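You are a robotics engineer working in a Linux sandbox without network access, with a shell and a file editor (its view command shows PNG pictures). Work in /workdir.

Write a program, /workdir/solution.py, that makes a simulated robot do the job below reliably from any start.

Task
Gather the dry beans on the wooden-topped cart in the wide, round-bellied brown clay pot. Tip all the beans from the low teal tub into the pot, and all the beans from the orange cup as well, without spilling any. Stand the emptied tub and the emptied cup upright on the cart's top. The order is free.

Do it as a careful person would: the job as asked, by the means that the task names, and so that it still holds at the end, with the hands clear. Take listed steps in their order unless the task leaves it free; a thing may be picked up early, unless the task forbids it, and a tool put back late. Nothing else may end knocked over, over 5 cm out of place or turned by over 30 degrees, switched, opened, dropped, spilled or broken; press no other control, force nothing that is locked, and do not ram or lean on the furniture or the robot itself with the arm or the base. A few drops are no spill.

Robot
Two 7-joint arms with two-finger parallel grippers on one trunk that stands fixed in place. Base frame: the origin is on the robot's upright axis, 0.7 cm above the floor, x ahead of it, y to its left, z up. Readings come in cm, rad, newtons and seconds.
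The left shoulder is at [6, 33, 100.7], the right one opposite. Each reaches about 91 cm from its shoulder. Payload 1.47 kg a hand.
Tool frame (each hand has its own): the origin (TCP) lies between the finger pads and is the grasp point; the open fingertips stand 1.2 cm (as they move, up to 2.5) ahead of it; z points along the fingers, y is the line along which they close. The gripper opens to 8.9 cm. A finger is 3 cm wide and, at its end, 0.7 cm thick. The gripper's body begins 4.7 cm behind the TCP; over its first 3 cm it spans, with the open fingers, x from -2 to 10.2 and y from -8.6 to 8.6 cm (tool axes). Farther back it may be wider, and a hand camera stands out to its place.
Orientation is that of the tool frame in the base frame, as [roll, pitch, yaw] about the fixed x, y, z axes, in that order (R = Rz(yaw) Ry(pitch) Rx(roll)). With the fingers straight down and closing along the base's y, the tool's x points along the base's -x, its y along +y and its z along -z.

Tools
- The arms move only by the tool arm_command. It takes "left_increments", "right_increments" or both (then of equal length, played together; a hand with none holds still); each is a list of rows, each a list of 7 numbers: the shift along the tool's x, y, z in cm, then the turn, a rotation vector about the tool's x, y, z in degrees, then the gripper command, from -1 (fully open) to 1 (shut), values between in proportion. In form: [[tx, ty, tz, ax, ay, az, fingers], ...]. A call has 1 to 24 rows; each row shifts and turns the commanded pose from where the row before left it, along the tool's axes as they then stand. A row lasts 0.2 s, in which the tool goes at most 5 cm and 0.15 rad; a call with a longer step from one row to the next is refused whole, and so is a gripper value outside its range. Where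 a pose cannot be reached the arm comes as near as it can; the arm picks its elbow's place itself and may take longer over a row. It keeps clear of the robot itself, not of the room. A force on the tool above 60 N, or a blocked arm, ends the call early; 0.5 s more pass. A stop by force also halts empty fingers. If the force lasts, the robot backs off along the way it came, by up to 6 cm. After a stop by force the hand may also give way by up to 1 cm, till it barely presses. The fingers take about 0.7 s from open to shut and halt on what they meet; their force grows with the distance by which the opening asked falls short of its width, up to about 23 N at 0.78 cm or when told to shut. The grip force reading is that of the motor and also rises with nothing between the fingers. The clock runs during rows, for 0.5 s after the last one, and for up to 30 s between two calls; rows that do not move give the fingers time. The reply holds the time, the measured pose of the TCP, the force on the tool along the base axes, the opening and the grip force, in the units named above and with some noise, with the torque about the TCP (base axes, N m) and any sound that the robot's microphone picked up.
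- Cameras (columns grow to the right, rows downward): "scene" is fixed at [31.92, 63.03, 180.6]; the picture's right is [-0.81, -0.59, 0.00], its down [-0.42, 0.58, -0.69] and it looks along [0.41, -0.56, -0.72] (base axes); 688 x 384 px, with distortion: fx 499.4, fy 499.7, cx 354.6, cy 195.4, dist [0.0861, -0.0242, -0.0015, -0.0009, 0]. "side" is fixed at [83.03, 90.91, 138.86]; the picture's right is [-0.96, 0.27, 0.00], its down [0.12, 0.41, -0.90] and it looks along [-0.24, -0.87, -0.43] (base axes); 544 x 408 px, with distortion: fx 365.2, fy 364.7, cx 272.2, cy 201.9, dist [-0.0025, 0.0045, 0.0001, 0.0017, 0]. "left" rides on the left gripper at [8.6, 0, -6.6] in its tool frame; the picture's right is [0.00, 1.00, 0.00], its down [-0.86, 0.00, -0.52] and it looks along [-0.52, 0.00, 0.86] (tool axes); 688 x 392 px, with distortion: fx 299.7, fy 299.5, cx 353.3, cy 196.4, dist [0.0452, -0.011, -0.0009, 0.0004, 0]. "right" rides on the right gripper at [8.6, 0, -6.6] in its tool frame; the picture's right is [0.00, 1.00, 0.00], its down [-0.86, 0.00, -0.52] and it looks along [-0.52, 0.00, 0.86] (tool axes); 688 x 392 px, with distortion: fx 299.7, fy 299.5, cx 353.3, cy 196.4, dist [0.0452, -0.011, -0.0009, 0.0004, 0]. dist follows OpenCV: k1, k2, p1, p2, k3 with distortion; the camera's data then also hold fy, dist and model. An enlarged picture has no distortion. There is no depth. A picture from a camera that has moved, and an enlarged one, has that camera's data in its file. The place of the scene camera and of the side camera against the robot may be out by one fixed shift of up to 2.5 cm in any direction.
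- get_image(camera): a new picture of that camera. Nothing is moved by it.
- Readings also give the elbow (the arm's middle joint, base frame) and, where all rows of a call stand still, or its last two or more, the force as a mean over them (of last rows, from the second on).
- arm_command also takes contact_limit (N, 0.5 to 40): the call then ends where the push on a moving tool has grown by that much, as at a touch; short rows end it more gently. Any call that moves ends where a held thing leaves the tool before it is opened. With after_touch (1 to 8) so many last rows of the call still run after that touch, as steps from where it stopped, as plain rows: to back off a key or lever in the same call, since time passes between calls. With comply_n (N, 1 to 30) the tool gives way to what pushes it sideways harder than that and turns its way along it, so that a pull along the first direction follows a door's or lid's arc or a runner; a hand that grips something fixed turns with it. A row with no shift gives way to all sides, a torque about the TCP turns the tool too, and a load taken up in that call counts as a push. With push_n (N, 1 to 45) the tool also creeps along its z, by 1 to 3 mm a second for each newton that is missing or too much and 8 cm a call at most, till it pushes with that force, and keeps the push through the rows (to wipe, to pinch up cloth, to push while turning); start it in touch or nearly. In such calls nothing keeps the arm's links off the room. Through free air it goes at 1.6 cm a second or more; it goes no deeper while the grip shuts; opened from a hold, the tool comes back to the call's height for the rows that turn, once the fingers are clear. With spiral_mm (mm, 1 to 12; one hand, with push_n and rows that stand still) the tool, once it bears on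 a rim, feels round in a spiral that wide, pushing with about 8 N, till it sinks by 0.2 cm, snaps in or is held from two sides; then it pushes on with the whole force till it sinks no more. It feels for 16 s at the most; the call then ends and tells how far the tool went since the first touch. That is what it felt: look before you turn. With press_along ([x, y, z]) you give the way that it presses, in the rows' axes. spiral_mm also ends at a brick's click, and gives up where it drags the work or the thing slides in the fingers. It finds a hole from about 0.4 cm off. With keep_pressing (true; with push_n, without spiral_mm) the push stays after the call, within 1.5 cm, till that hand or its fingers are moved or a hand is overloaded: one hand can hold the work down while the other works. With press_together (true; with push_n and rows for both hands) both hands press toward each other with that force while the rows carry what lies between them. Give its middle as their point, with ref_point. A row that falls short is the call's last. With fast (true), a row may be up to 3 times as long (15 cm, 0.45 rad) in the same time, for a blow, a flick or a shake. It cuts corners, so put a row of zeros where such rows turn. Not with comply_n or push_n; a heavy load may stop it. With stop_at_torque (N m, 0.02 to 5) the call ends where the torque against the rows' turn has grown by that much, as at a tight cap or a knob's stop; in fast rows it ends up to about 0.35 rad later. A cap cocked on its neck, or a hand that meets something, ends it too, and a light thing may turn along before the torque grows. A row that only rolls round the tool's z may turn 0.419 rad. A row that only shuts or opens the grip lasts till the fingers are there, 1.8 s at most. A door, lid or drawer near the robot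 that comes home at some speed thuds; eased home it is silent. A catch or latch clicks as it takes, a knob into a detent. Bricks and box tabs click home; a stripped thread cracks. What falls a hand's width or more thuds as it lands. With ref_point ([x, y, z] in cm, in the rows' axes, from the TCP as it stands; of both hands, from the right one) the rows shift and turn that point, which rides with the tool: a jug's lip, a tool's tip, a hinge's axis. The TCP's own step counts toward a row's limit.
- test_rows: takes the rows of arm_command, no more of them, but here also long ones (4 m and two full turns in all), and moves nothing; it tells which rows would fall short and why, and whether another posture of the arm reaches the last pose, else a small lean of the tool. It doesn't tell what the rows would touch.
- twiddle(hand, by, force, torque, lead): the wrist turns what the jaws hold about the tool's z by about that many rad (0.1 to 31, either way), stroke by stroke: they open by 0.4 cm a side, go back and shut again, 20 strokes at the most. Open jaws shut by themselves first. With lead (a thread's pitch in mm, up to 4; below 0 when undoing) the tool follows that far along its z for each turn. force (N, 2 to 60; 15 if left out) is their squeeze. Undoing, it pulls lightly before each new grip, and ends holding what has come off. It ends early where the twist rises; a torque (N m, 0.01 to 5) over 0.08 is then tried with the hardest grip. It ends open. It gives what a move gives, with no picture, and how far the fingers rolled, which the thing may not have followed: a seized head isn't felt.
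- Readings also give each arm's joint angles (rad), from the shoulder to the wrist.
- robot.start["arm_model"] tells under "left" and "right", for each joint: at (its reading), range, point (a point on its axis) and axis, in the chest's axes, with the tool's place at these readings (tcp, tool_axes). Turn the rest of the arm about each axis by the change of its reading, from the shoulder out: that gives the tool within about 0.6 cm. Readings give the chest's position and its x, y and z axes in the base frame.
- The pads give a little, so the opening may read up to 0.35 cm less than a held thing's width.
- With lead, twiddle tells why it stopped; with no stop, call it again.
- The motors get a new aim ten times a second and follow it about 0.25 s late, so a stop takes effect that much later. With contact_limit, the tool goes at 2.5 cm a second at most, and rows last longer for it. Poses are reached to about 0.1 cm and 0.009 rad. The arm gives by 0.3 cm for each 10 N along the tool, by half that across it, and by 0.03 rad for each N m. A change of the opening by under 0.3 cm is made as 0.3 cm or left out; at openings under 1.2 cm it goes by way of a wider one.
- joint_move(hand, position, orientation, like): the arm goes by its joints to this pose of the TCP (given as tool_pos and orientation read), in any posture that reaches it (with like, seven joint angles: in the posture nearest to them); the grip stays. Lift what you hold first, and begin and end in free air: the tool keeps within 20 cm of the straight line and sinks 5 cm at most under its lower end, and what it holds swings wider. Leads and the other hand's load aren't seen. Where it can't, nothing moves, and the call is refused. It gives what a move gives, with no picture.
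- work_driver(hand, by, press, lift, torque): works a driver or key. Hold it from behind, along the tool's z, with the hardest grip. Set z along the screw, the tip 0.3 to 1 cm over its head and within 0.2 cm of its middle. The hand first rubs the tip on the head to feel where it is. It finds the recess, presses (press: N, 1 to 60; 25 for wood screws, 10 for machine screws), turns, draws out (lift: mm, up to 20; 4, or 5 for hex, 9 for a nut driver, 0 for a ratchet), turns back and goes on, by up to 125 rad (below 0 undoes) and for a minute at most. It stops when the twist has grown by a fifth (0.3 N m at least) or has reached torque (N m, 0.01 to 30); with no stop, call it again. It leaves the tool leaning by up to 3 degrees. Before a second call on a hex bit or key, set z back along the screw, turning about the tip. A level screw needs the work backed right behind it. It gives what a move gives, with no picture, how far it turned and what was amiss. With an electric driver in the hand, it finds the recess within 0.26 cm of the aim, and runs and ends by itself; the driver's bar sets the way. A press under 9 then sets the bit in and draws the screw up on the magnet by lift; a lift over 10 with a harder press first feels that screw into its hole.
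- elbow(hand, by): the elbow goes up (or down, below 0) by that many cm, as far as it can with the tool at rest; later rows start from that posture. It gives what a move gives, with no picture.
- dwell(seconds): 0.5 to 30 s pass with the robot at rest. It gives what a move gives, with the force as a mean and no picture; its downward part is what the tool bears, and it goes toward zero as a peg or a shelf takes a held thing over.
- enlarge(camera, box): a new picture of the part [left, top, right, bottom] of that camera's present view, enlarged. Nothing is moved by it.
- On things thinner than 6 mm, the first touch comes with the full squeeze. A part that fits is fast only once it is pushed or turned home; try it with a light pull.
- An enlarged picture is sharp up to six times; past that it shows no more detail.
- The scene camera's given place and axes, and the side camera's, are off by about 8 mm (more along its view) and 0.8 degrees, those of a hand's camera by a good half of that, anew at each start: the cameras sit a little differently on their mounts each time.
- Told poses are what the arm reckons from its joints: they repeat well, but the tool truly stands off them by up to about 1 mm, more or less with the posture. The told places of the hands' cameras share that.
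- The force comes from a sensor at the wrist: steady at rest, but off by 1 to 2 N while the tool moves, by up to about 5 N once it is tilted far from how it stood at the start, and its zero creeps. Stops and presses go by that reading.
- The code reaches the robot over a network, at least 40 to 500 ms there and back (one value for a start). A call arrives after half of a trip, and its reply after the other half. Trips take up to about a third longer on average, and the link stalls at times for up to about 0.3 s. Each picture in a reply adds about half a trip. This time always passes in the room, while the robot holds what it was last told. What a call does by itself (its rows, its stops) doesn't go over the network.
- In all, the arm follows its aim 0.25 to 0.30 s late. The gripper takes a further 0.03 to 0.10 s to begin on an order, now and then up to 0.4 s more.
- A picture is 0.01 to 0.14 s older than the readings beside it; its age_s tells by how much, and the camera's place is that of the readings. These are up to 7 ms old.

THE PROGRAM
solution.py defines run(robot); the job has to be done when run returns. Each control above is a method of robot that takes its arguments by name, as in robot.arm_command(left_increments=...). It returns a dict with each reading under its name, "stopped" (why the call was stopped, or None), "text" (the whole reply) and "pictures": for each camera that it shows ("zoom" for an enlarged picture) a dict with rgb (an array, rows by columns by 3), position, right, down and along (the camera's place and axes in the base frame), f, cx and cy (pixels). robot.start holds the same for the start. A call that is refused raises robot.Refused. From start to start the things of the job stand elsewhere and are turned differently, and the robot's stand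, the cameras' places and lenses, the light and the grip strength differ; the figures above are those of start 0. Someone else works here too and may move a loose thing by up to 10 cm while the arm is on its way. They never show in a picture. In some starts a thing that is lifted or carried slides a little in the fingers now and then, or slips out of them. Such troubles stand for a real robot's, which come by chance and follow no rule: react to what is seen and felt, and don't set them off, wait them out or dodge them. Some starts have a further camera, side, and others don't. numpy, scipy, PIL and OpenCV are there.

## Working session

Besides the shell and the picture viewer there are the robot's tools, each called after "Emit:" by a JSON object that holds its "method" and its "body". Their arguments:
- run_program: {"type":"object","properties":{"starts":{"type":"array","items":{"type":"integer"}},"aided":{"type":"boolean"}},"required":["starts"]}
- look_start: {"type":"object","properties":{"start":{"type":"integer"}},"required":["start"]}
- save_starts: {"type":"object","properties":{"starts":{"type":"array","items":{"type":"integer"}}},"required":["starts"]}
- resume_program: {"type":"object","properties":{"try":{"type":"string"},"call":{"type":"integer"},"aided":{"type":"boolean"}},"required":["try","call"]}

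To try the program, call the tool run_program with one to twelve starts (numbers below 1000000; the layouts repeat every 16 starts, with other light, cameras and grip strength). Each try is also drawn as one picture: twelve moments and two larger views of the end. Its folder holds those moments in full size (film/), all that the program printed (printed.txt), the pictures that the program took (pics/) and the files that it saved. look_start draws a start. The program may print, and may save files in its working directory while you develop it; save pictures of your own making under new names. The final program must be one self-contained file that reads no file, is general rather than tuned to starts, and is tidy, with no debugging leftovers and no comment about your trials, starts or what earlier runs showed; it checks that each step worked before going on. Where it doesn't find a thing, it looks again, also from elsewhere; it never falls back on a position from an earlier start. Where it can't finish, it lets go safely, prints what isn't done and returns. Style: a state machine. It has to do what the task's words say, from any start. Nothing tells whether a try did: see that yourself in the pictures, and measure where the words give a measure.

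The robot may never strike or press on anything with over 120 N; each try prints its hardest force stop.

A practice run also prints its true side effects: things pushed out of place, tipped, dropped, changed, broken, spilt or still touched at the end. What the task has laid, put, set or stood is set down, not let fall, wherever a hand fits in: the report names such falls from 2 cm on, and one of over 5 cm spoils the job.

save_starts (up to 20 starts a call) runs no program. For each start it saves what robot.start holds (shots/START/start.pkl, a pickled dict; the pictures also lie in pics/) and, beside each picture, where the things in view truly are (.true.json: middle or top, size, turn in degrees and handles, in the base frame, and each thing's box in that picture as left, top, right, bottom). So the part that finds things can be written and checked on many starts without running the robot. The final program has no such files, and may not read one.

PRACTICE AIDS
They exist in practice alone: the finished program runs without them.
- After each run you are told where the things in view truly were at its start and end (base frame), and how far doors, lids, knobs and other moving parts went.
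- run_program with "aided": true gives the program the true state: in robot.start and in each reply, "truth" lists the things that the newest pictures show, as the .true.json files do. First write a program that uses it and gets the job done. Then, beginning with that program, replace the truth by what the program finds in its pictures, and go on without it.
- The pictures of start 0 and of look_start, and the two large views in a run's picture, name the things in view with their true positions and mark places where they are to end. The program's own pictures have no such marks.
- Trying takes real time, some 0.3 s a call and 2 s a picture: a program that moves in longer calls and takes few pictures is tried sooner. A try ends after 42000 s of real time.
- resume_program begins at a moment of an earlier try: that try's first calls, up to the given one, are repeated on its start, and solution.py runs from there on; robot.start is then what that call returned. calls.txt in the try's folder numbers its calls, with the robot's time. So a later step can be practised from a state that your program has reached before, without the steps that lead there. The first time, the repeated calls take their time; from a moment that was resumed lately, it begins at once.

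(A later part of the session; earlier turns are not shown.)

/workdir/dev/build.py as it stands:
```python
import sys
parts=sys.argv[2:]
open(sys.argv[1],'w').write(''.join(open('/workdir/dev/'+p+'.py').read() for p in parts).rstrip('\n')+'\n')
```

View /workdir/pics/a.png

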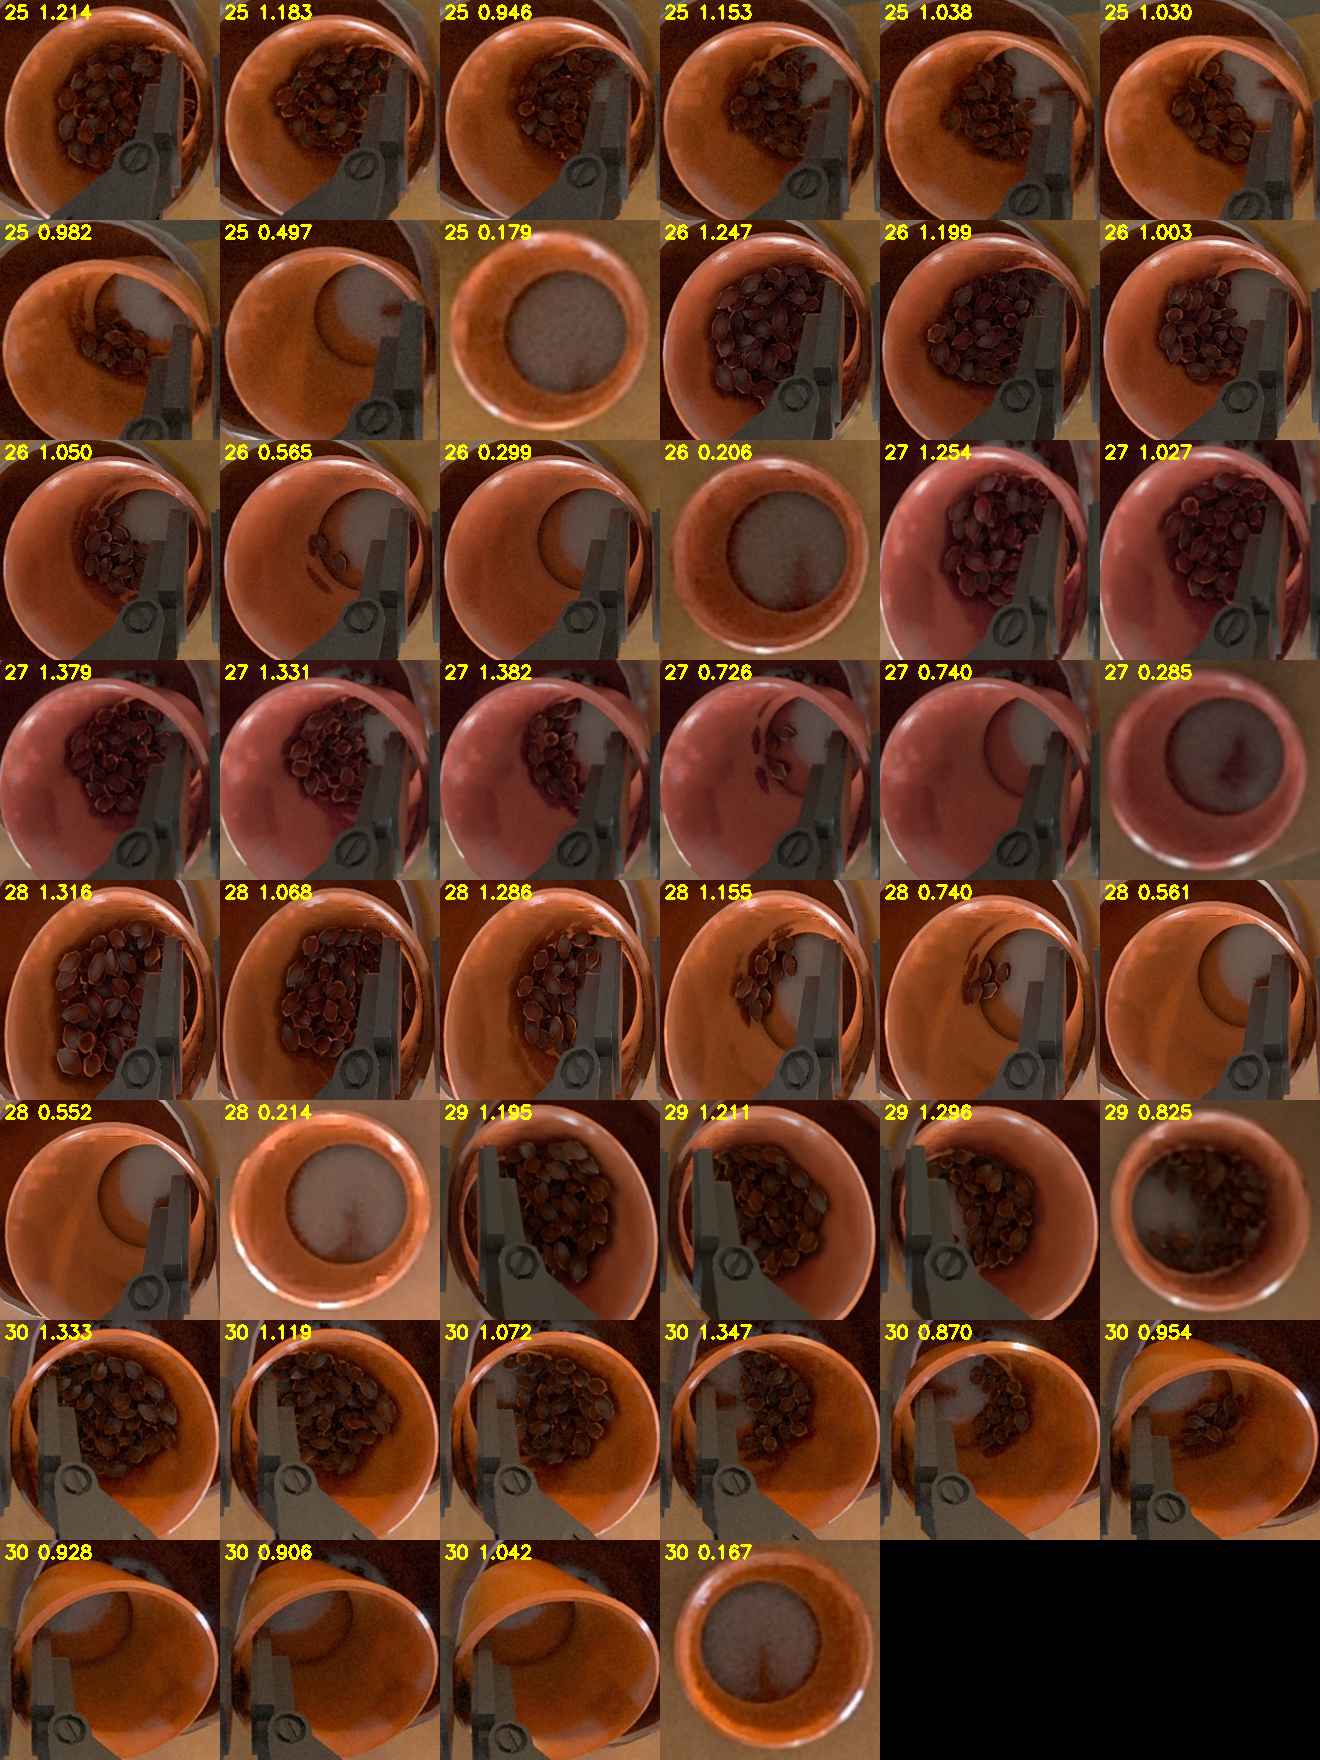

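```bash
cd /workdir/dev; ls; cat mk.sh; wc -l p*.py; cat p0_head.py p1_vision.py
```

```text
build.py
c1.py
c2.py
c3.py
c4.py
c5.py
common.py
d1.py
d10.py
d2.py
d3.py
d4.py
d5.py
d6.py
d7.py
d8.py
d9.py
ds.py
f1.py
f2.py
f3.py
kin.py
lv.py
m1.py
mk.sh
p0_head.py
p1_vision.py
p2_plan.py
p3_body.py
p4_job.py
room.py
room2.py
sm.py
sol.py
strip.py
sub.py
t1.py
t10.py
t2.py
t3.py
t4.py
t5.py
t6.py
t7.py
t8.py
t9.py
v0.py
vt.py
x_beans.py
x_grip.py
x_jm.py
x_log.py
x_phys.py
cd /workdir/dev; python3 build.py sol.py p0_head p1_vision p2_plan p3_body p4_job; python3 build.py ../solution.py p0_head p1_vision p2_plan p3_body p4_job $@; python3 -c "import sol"
  152 p0_head.py
  343 p1_vision.py
  369 p2_plan.py
  160 p3_body.py
  370 p4_job.py
 1394 total
"""Tips the beans from the teal tub and the orange cup into the clay pot.

Each vessel is pinched by its wall, carried level, tipped about its lip over the
pot's mouth and stood back on the cart. Lengths are in cm and angles in rad;
poses are 4x4 matrices in the base frame.
"""
import copy
import itertools
from dataclasses import dataclass, field
from enum import Enum, auto

import cv2
import numpy as np
from scipy.spatial.transform import Rotation

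HANDS = ("left", "right")
DEG = np.pi / 180


@dataclass(frozen=True)
class Shape:
    """A round thing: its outline as (radius, height) pairs from the foot up."""
    outline: tuple
    wall: float
    berth: float  # how far the arms and their load keep away from it

    @property
    def rim(self):
        return self.outline[-1][0]

    @property
    def height(self):
        return self.outline[-1][1]

    @property
    def radius(self):
        return max(r for r, _ in self.outline)

    @property
    def tiers(self):
        """The outline from its widest part up: cylinders that together fill the thing."""
        return self.outline[np.argmax([r for r, _ in self.outline]):]


SHAPES = {
    "pot": Shape(((5.6, 0.0), (8.6, 3.2), (10.0, 5.8), (10.25, 9.2), (9.7, 11.2), (8.75, 13.0)), 0.45, 0.6),
    "tub": Shape(((4.7, 0.0), (4.94, 4.22)), 0.22, 1.0),
    "cup": Shape(((3.55, 0.0), (4.0, 7.05)), 0.35, 1.0),
    "bottle": Shape(((2.8, 0.0), (2.9, 12.5), (2.2, 14.5), (1.7, 18.0)), 0.0, 1.4),
}
VESSELS = ("tub", "cup")

# The cart's frame: origin in the middle of its top, x along it, y towards the wall.
CART_HALF = np.array([46.5, 20.5])
CART_HEIGHT = 86.0  # about; the cameras tell the rest
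CART_THICKNESS = 2.0
CART = ((-47.0, -21.5, -100.0), (47.0, 21.5, 0.0))
CART_FRONT = ((-47.0, -45.0, -100.0), (47.0, 0.0, -4.0))  # doors and drawers may stand open
WALL = ((-57.0, 30.0, -100.0), (200.0, 80.0, 200.0))
FRIDGE = ((53.0, -120.0, -100.0), (150.0, -19.0, 200.0))

# In the base frame: the plate under the shoulders, the mast, the head and the space behind the back.
TRUNK = (((-12.0, -46.0, 0.0), (17.0, 46.0, 75.0)), ((-12.0, -4.0, 0.0), (0.0, 4.0, 150.0)),
         ((-16.0, -12.0, 145.0), (10.0, 12.0, 200.0)), ((-60.0, -22.0, 0.0), (-15.0, 22.0, 200.0)))

# Balls that cover the arm with all joints at zero: link, place from the shoulder, radius.
ARM_BALLS = np.array([
    (1, 0, -1, -1, 6.5), (2, 0, 8.5, 0, 6.2), (2, 0, 7, 8, 6), (2, 0, 1, 14, 6),
    (3, 0, 0, 21, 5.7), (3, 5.3, -1, 29.3, 6), (4, 5.3, -8, 29.3, 6.3), (4, 0, -6.5, 35, 6.3),
    (4, -2.5, -1, 40, 6), (5, -2.5, 0, 46, 5), (5, -2.5, -4, 51, 4.5), (5, -2.5, -7.5, 57, 4),
    (5, -2.5, -6.5, 63.5, 5), (6, -2.5, -0.5, 63.5, 5.3), (6, -10.1, 0, 62, 5.3),
    (6, -9.5, 0, 68, 4.8)])
# Balls that cover the half shut gripper and its camera: place in the tool frame, radius.
HAND_BALLS = np.array(
    [(x, y, z, 0.9) for x in (-0.8, 0.8) for y in (-2.2, 2.2) for z in (1.7, -0.6)]
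    + [(0, y * s, z, r) for s in (-1, 1)
       for y, z, r in ((3, -2.6, 1.6), (5.6, -4.8, 1.7), (2.2, -7.2, 3.8), (1.6, -12, 4.2))]
    + [(0, 0, -16.5, 4.4), (0, -4, -16.8, 1.8), (-4, 0, -10.2, 3), (9.2, 0, -8.2, 2.2),
       (5.8, 0, -11, 1.5)])
FINGER_CORNER = np.array([-1.5, 0.0, 2.5])  # the shut fingertips' corner away from the camera
FINGER_WIDTH = 3.0
PAD_LENGTH = 4.0
WRIST_BACK = 25.0  # from the TCP
FULL_OPENING = 8.9


# ---------------------------------------------------------------- poses

def shift(x, y, z):
    x, y, z = np.broadcast_arrays(x, y, z)
    pose = np.tile(np.eye(4), x.shape + (1, 1))
    pose[..., :3, 3] = np.stack([x, y, z], -1)
    return pose


def turn(axis, angle):
    angle = np.asarray(angle, float)
    i, j = {"x": (1, 2), "y": (2, 0), "z": (0, 1)}[axis]
    pose = np.tile(np.eye(4), angle.shape + (1, 1))
    pose[..., i, i] = pose[..., j, j] = np.cos(angle)
    pose[..., j, i], pose[..., i, j] = np.sin(angle), -np.sin(angle)
    return pose


def make_pose(rotation, position):
    pose = shift(*np.moveaxis(np.asarray(position, float), -1, 0))
    pose[..., :3, :3] = rotation
    return pose


def apply(pose, points):
    """Points (n, 3) carried by one pose or by a stack of poses."""
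    return points @ np.swapaxes(pose[..., :3, :3], -1, -2) + pose[..., None, :3, 3]


def turn_between(a, b):
    """The rotation vector, in base axes, that takes pose a's attitude to b's."""
    return Rotation.from_matrix(b[..., :3, :3] @ np.swapaxes(a[..., :3, :3], -1, -2)).as_rotvec()


def blend(a, b, part):
    rotation = Rotation.from_rotvec(turn_between(a, b) * part).as_matrix() @ a[..., :3, :3]
    return make_pose(rotation, a[..., :3, 3] + part * (b[..., :3, 3] - a[..., :3, 3]))


def line(a, b, step=4.0, swing=10 * DEG):
    """Poses from just after a up to b, no more than step and swing apart."""
    far = np.linalg.norm(b[..., :3, 3] - a[..., :3, 3], axis=-1).max()
    wide = np.linalg.norm(turn_between(a, b), axis=-1).max()
    count = int(max(1, np.ceil(far / step - 1e-6), np.ceil(wide / swing - 1e-6)))
    return [blend(a, b, k / count) for k in range(1, count + 1)]


def raised(pose, by):
    return shift(0, 0, by) @ pose


def lean(pose):
    """How far the pose's z axis is from upright."""
    return np.arccos(np.clip(pose[2, 2], -1, 1))


def circle(radius, z, count):
    angle = np.arange(count) * 2 * np.pi / count
    return np.stack([radius * np.cos(angle), radius * np.sin(angle), np.full(count, z)], -1)


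def box_distance(points, box):
    low, high = np.array(box)
    out = np.maximum(low - points, points - high)
    return np.linalg.norm(np.maximum(out, 0), axis=-1) + np.minimum(out.max(-1), 0)


# ---------------------------------------------------------------- pictures

WOOD = np.array([4.3, 0.47, 0.51])  # the usual tone of the cart's top


def ramp(value, zero, one):
    return np.clip((value - zero) / (one - zero), 0, 1)


# How well a tone (light, red, yellow), taken relative to the top's, suits each surface.
LOOKS = {
    "wood": lambda light, red, yellow: (ramp(np.abs(red), 0.3, 0.1) * ramp(np.abs(yellow), 0.4, 0.15)
                                        * ramp(np.abs(light), 1.2, 0.6)),
    "tub": lambda light, red, yellow: ramp(red, -0.5, -0.85),
    "cup": lambda light, red, yellow: ramp(red, 0.0, 0.35) * ramp(light, -1.3, -0.6),
    "glint": lambda light, red, yellow: ramp(light, 0.1, 0.35),
    "pot": lambda light, red, yellow: ramp(red - yellow, 0.1, 0.35) * ramp(red, -0.4, -0.2) * ramp(light, 0.6, 0.2),
    "mouth": lambda light, red, yellow: ramp(light, -0.3, -1.0) * ramp(red, -0.5, -0.2),
    "bottle": lambda light, red, yellow: (ramp(light, -0.5, -0.15) * ramp(yellow, -0.12, -0.3) * ramp(red, -0.6, -0.45)
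                                          * ramp(red - yellow, -0.15, 0.25)),
}


class View:
    """A picture and the camera that took it."""

    def __init__(self, camera, picture):
        axes = np.array([picture["right"], picture["down"], picture["along"]]).T
        self.camera = camera
        self.told = make_pose(Rotation.from_matrix(axes).as_matrix(), picture["position"])
        self.pose = self.told
        self.focal = np.array([picture["f"], picture.get("fy", picture["f"])])
        self.centre = np.array([picture["cx"], picture["cy"]])
        self.lens = np.array(picture.get("dist", np.zeros(5)))
        self.rgb = cv2.GaussianBlur(np.asarray(picture["rgb"], np.float32), (0, 0), 0.7)
        red, green, blue = cv2.split(np.log(self.rgb + 6))
        self.tone = cv2.merge([(red + green) / 2, red - green, green - blue])
        self.wood = WOOD

    @property
    def eye(self):
        return self.pose[:3, 3]

    def project(self, points):
        seen = (points - self.eye) @ self.pose[:3, :3]
        x, y = np.moveaxis(seen[..., :2] / np.maximum(seen[..., 2:], 1e-3), -1, 0)
        k1, k2, p1, p2, k3 = self.lens
        square = np.minimum(x * x + y * y, 2.5)
        gain = 1 + square * (k1 + square * (k2 + square * k3))
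        bent = np.stack([x * gain + 2 * p1 * x * y + p2 * (square + 2 * x * x),
                         y * gain + 2 * p2 * x * y + p1 * (square + 2 * y * y)], -1)
        return np.clip(bent * self.focal + self.centre, -9999, 9999)

    def without(self, *bodies):
        """The view with these convex bodies, each given by points, blanked out."""
        view = copy.copy(self)
        view.tone = self.tone.copy()
        for points in bodies:
            ahead = points[(points - self.eye) @ self.pose[:3, 2] > 1]
            if len(ahead) > 2:
                cv2.fillConvexPoly(view.tone, cv2.convexHull(np.int32(self.project(ahead).round())), (np.nan,) * 3)
        return view

    def learn_wood(self, cart):
        tones = sample(self.tone, self.project(apply(cart, top_grid(2.0, -2.0))))
        tones = tones[(np.abs(tones - WOOD) < [0.8, 0.25, 0.3]).all(1)]
        if len(tones) > 30:
            self.wood = np.median(tones, 0)

    def suits(self, look, tones):
        return LOOKS[look](*np.moveaxis(tones - np.float32(self.wood), -1, 0))

    def normals(self, points, tangents):
        """Where an outline's points lie in the picture, and the way out of it there."""
        at = self.project(points)
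        along = self.project(points + 0.02 * tangents) - at
        return at, along[..., ::-1] * [-1, 1] / np.maximum(np.linalg.norm(along, axis=-1, keepdims=True), 1e-9)

    def match(self, points, tangents, look, span):
        """The picture's edge within span pixels of each point: place, normal, strength (nan if hidden)."""
        at, out = self.normals(points, tangents)
        steps = np.arange(-span - 2, span + 2.1, 0.25)
        across = at[:, None] + steps[:, None] * out[:, None]
        rgb, tones = sample(self.rgb, across), sample(self.tone, across)
        jump = np.linalg.norm(rgb[:, 12:-4] - rgb[:, 4:-12], axis=-1)
        strength = np.tanh(jump / 15)
        if look:
            suits = np.maximum(self.suits(look, tones), self.suits("glint", tones) * (look == "cup"))
            strength = strength * ramp(suits[:, :-16] - suits[:, 16:], -0.05, 0.5)
        steps = steps[8:-8]
        best = np.nan_to_num(strength * np.sqrt(jump) * (1 - 0.4 * (steps / span) ** 2)).argmax(1)
        found = np.nan_to_num(strength[np.arange(len(at)), best])
        hidden = np.isnan(strength[:, np.abs(steps) <= 1]).any(1)
        return at + steps[best, None] * out, out, np.where(hidden, np.nan, found)


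def sample(image, pixels):
    """The image's values at the pixels (..., 2); nan outside it."""
    flat = np.float32(pixels).reshape(-1, 2)
    padded = np.resize(flat, (len(flat) // 256 + 1, 256, 2))
    values = cv2.remap(image, padded, None, cv2.INTER_LINEAR, borderValue=(np.nan,) * 4)
    return values.reshape(-1, image.shape[2])[:len(flat)].reshape(pixels.shape[:-1] + image.shape[2:])


def top_grid(cell, margin):
    """Points on the cart's top and a margin round it, in its frame."""
    u, v = (np.arange(-half, half + 1e-6, cell) for half in CART_HALF + margin)
    return np.stack(np.meshgrid(u, v, [0.0]), -1).reshape(-1, 3)


def nudge(values):
    """The pose given by a shift and a rotation vector."""
    return make_pose(Rotation.from_rotvec(values[3:]).as_matrix(), values[:3])


def fit_edges(outlines, spread, spans):
    """Fits values, at first zero, so that outlines(values) lie on the pictures' edges.

    outlines gives (view, look, points, tangents) tuples; spread is how far each value may be off.
    Returns the values and, for each outline, how well each of its points was matched.
    """
    values = np.zeros(len(spread))
    for span in spans:
        matches = [view.match(points, tangents, look, span) for view, look, points, tangents in outlines(values)]

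        def misses(trial):
            return [((view.project(points) - at) * out).sum(1)
                    for (view, _, points, _), (at, out, _) in zip(outlines(trial), matches)]

        miss = np.concatenate(misses(values))
        rates = np.array([np.concatenate(misses(values + step)) - miss for step in np.diag(spread) / 100]).T * 100
        strength = np.nan_to_num(np.concatenate([found for _, _, found in matches]))
        change = np.zeros(len(spread))
        for scale in np.geomspace(span, max(span / 5, 0.6), 8):
            weight = strength / (scale ** 2 + (miss + rates @ change) ** 2) / 3
            change = np.linalg.solve((rates.T * weight) @ rates + np.eye(len(spread)),
                                     -(rates.T * weight) @ miss - values / spread)
        values = values + change * spread
    return values, [found * ramp(np.abs(miss), 3, 1.5) for miss, (_, _, found) in zip(misses(values), matches)]


# ---------------------------------------------------------------- the hand cameras' mounts

# Edges of an open finger against what lies behind it: ends in the tool frame, number of points.
FINGER_EDGES = (((1.44, 5.36, -2.0), (1.44, 5.36, -0.6), 4), ((1.44, 5.26, 0.1), (1.44, 5.26, 1.0), 4),
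                ((1.44, 5.18, 1.12), (1.44, 4.69, 1.12), 5), ((1.0, 4.44, 1.05), (-1.0, 4.44, 1.05), 8),
                ((-1.43, 4.44, 0.6), (-1.43, 4.44, -1.8), 8))
MOUNT_SPREAD = np.array([0.3, 0.3, 0.5, 0.005, 0.005, 0.005])


def find_mount(view, tool):
    """How the hand's camera sits off its told pose, from where the open fingers show, and how well they do."""
    points = np.concatenate([np.linspace(*edge) for edge in FINGER_EDGES])
    tangents = np.concatenate([np.tile(np.subtract(b, a), (count, 1)) for a, b, count in FINGER_EDGES])
    points = apply(tool, np.concatenate([points, points * [1, -1, 1]]))
    tangents = np.concatenate([tangents, tangents * [-1, 1, -1]]) @ tool[:3, :3].T
    _, out = view.normals(points, tangents)
    shifts = 0.12 * np.mgrid[-9:10, -9:10, -15:16].reshape(3, -1).T
    at = view.project(points - (shifts @ view.told[:3, :3].T)[:, None])
    jump = np.linalg.norm(sample(view.tone, at + 3 * out) - sample(view.tone, at - 3 * out), axis=-1)
    score = np.nan_to_num(np.tanh(2 * jump), nan=0.3).mean(1) - 0.003 * ((shifts / MOUNT_SPREAD[:3]) ** 2).sum(1)
    rough = shift(*shifts[score.argmax()])

    def outlines(values):
        view.pose = view.told @ rough @ nudge(values)
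        return [(view, None, points, tangents)]

    values, matched = fit_edges(outlines, MOUNT_SPREAD, (6, 4, 3, 3))
    return rough @ nudge(values), np.nanmean(matched)


def finger_blocks(opening):
    """Boxes' corners, in the tool frame, round the fingers and the links behind them."""
    reach = 1.2 + 1.3 * np.sqrt(max(1 - opening / FULL_OPENING, 0))
    boxes = (((-1.55, 1.55), (-0.08, 1.0), (0.05, -4.5)), ((-1.55, 1.55), (0.0, 2.1), (-3.9, -6.0)))
    return [np.array([(x, side * (opening / 2 + y), reach + z) for x, y, z in itertools.product(*box)])
            for box in boxes for side in (-1, 1)]


# ---------------------------------------------------------------- finding the cart

FIXED_SPREAD = np.array([1.5, 1.5, 1.5, 0.01, 0.01, 0.01])


def guess_cart(views):
    """The rough pose of a rectangle of wood, as large as the top, that the views agree on."""
    cell = 1.5
    ticks = np.arange(-150, 150, cell)
    grid = np.stack(np.meshgrid(ticks, ticks, [CART_HEIGHT]), -1)[:, :, 0]
    half = np.round(CART_HALF[::-1] / cell).astype(int)
    best = (-np.inf, None)
    for yaw in np.arange(0, 180, 3) * DEG:
        places = apply(turn("z", yaw), grid)
        score = 0.0
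        for view in views:
            tones = sample(view.tone, view.project(places))
            wood = view.suits("wood", tones)
            score = score + 2 * cv2.blur(np.nan_to_num(wood - 0.7), tuple(2 * half[::-1] - 2))
            slop = 3 if view.camera in HANDS else 5
            for axis, way in itertools.product((0, 1), (-1, 1)):
                jump = np.linalg.norm((np.roll(tones, way, axis) - np.roll(tones, -way, axis)) * [1, 3, 2], axis=-1)
                edge = np.nan_to_num(ramp(jump, 0.15, 0.6) * np.roll(wood, way, axis))
                length = 2 * half[1 - axis]
                edge = cv2.dilate(cv2.blur(edge, (1, length) if axis else (length, 1)), np.ones((slop, slop)))
                score = score + np.roll(edge, -way * half[axis], axis) * (0.3 if axis else 0.5)
        if score.max() > best[0]:
            best = (score.max(), shift(*places.reshape(-1, 3)[score.argmax()]) @ turn("z", yaw))
    cart = best[1]
    return cart if cart[:2, 1] @ cart[:2, 3] > 0 else cart @ turn("z", np.pi)


def cart_outline(cart, eye):
    """Points on the top's outline as seen from eye, and the tangents there."""
    corners = np.array([(1, -1), (1, 1), (-1, 1), (-1, -1), (1, -1)]) * CART_HALF
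    seen_from = apply(np.linalg.inv(cart), eye[None])[0, :2]
    points, tangents = [], []
    for a, b in zip(corners, corners[1:]):
        faces_eye = (b - a)[::-1] * [1, -1] @ (seen_from - a) > 0
        side = np.linspace(a, b, int(np.linalg.norm(b - a) / 2))[1:-1]
        points.append(np.c_[side, np.full(len(side), -CART_THICKNESS * faces_eye)])
        tangents.append(np.tile(np.r_[b - a, 0] / np.linalg.norm(b - a), (len(side), 1)))
    return apply(cart, np.concatenate(points)), np.concatenate(tangents) @ cart[:3, :3].T


def fit_cart(views, cart):
    """The cart's exact pose and how well it shows. Also corrects the fixed cameras' poses."""
    fixed = [(view, view.pose) for view in views if view.camera not in HANDS]
    shapes = [cart_outline(cart, view.eye) for view in views]

    def move(values):
        return shift(*values[:3]) @ cart @ turn("z", values[3]) @ np.linalg.inv(cart)

    def outlines(values):
        for (view, pose), off in zip(fixed, values[4:].reshape(-1, 6)):
            view.pose = pose @ nudge(off)
        return [(view, "wood", apply(move(values), points), tangents)
                for view, (points, tangents) in zip(views, shapes)]

    spread = np.concatenate([[3, 3, 1.5, 0.05]] + [FIXED_SPREAD] * len(fixed))
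    values, matched = fit_edges(outlines, spread, (24, 16, 10, 6, 4))
    return move(values) @ cart, np.nanmean(np.concatenate(matched))


# ---------------------------------------------------------------- finding the things

SURE = {"pot": 0.45, "tub": 0.4, "cup": 0.45, "bottle": 0.7}  # the score that shows a thing at a new place
OWN_COLOUR = {"tub": (1, -1, 0), "cup": (1, 0.5, 0)}  # weights of a tone that set each vessel off from beans


def hull(name, margin):
    """Points round a thing, in its own frame."""
    shape = SHAPES[name]
    return np.concatenate([circle(r + margin, z + margin * (2 * z / shape.height - 1), 20) for r, z in shape.outline])


def marks(name, feet, eye, count):
    """What shows of a thing that stands at feet (n, 3), as (look, points from its foot, chords)."""
    shape = SHAPES[name]
    radii, heights = np.array(shape.outline).T
    ways = circle(1, 0, count)
    reach = (((feet - eye) @ ways.T)[..., None] + radii) / np.maximum(eye[2] - feet[:, 2, None, None] - heights, 1)
    widest = reach.argmax(-1)[..., None]
    rings = [(name, ways * radii[widest] + [0, 0, 1] * heights[widest])]
    if name == "pot":
        rings.append(("mouth", circle(shape.rim - shape.wall, shape.height, count)[None]))
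    found = []
    for look, ring in rings:
        chords = np.roll(ring, -1, 1) - ring
        found.append((look, np.concatenate([ring + chords / 4, ring + chords * 3 / 4], 1), np.tile(chords, (1, 2, 1))))
    return found


def spot_scores(view, name, feet):
    """For each place, the part of the thing's outline that shows there in this view."""
    scores = []
    for look, points, chords in marks(name, feet, view.eye, 14):
        points = points + feet[:, None]
        at, out = view.normals(points, chords)
        out = out * (view.focal[0] / np.linalg.norm(points - view.eye, axis=-1, keepdims=True))
        suits = view.suits(look, view.tone)[..., None]
        inner, outer = ([sample(suits, at + step * out)[..., 0] for step in steps]
                        for steps in ((-0.2, -0.7, -1.3), (0.7, 1.4)))
        weight = np.minimum(np.linalg.norm(chords, axis=-1), 8)
        contrast = np.nan_to_num(np.max(inner, 0) - np.mean(outer, 0) - 0.1)
        scores.append((contrast * weight).sum(1) / weight.sum(1))
    return np.mean(scores, 0)


def locate(views, name, scene):
    """The foot of the thing, wherever it stands on the cart, or None if it does not show."""
    feet = apply(scene.cart, top_grid(1.0, 0.0))
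    for other, foot in scene.without(name).feet.items():
        apart = SHAPES[name].outline[0][0] + SHAPES[other].outline[0][0]
        feet = feet[np.linalg.norm((feet - foot)[:, :2], axis=1) > apart]
        if other == "pot":
            views = [view.without(foot + hull(other, 0.5)) for view in views]
    scores = np.array([spot_scores(view, name, feet) for view in views])
    needed = np.full(len(feet), SURE[name])
    if name in scene.feet:
        needed[np.linalg.norm(feet - scene.feet[name], axis=1) < 2.5] = 0.25
    excess = scores.sum(0) - needed
    best = excess.argmax()
    if excess[best] < 0:
        return None
    return fit_thing([view for view, score in zip(views, scores[:, best]) if score > 0.05], name, feet[best], 0.01)[0]


def fit_thing(views, name, foot, rise):
    """The thing's exact foot, near the given one and within about rise of its height, and how much of it shows."""
    shapes = [(k, look, points[0], chords[0])
              for k, view in enumerate(views) for look, points, chords in marks(name, foot[None], view.eye, 32)]
    distances = np.array([np.linalg.norm(view.eye - foot) for view in views])
    errors = np.where([view.camera in HANDS for view in views], 0.005 * distances, 1.0)
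    scale = (np.array([view.focal[0] for view in views]) / distances).max()

    def outlines(values):
        seen_at = foot + values[:3] + values[3:].reshape(-1, 3)
        return [(views[k], look, points + seen_at[k], chords) for k, look, points, chords in shapes]

    values, matched = fit_edges(outlines, np.r_[2, 2, rise, np.repeat(errors, 3)],
                                np.maximum(np.array([1.5, 0.8, 0.4, 0.2]) * scale, 3).round())
    return foot + values[:3], np.nan_to_num(np.concatenate(matched)).mean()


def mottle(view, name, foot):
    """The sharpest change of tone along circles on the upright vessel's floor.

    A bare floor's shading and reflections run in rings or are soft; beans' outlines are not.
    """
    shape, level = SHAPES[name], 0.6
    ticks = np.arange(-6.05, 6.1, 0.1)
    points = np.stack(np.meshgrid(ticks, ticks, [level]), -1)[:, :, 0]
    radius = np.linalg.norm(points[..., :2], axis=-1, keepdims=True)
    eye = view.eye - foot
    through = points + (eye - points) * (shape.height - level) / (eye[2] - level)
    sides = []
    for way in (-0.25, 0.25):
        tones = sample(view.tone, view.project(foot + points + way * np.cross(points, [0, 0, 1]) / radius))
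        sides.append(cv2.blur(np.nan_to_num(tones @ OWN_COLOUR[name], nan=1e4), (3, 3)))
    seen = ((radius[..., 0] < shape.outline[0][0] - 0.2) & (cv2.dilate(np.maximum(*sides), np.ones((5, 5))) < 100)
            & (np.linalg.norm(through[..., :2], axis=-1) < shape.rim - shape.wall - 0.4))
    return np.abs(sides[0] - sides[1])[seen].max(initial=0.0)
```

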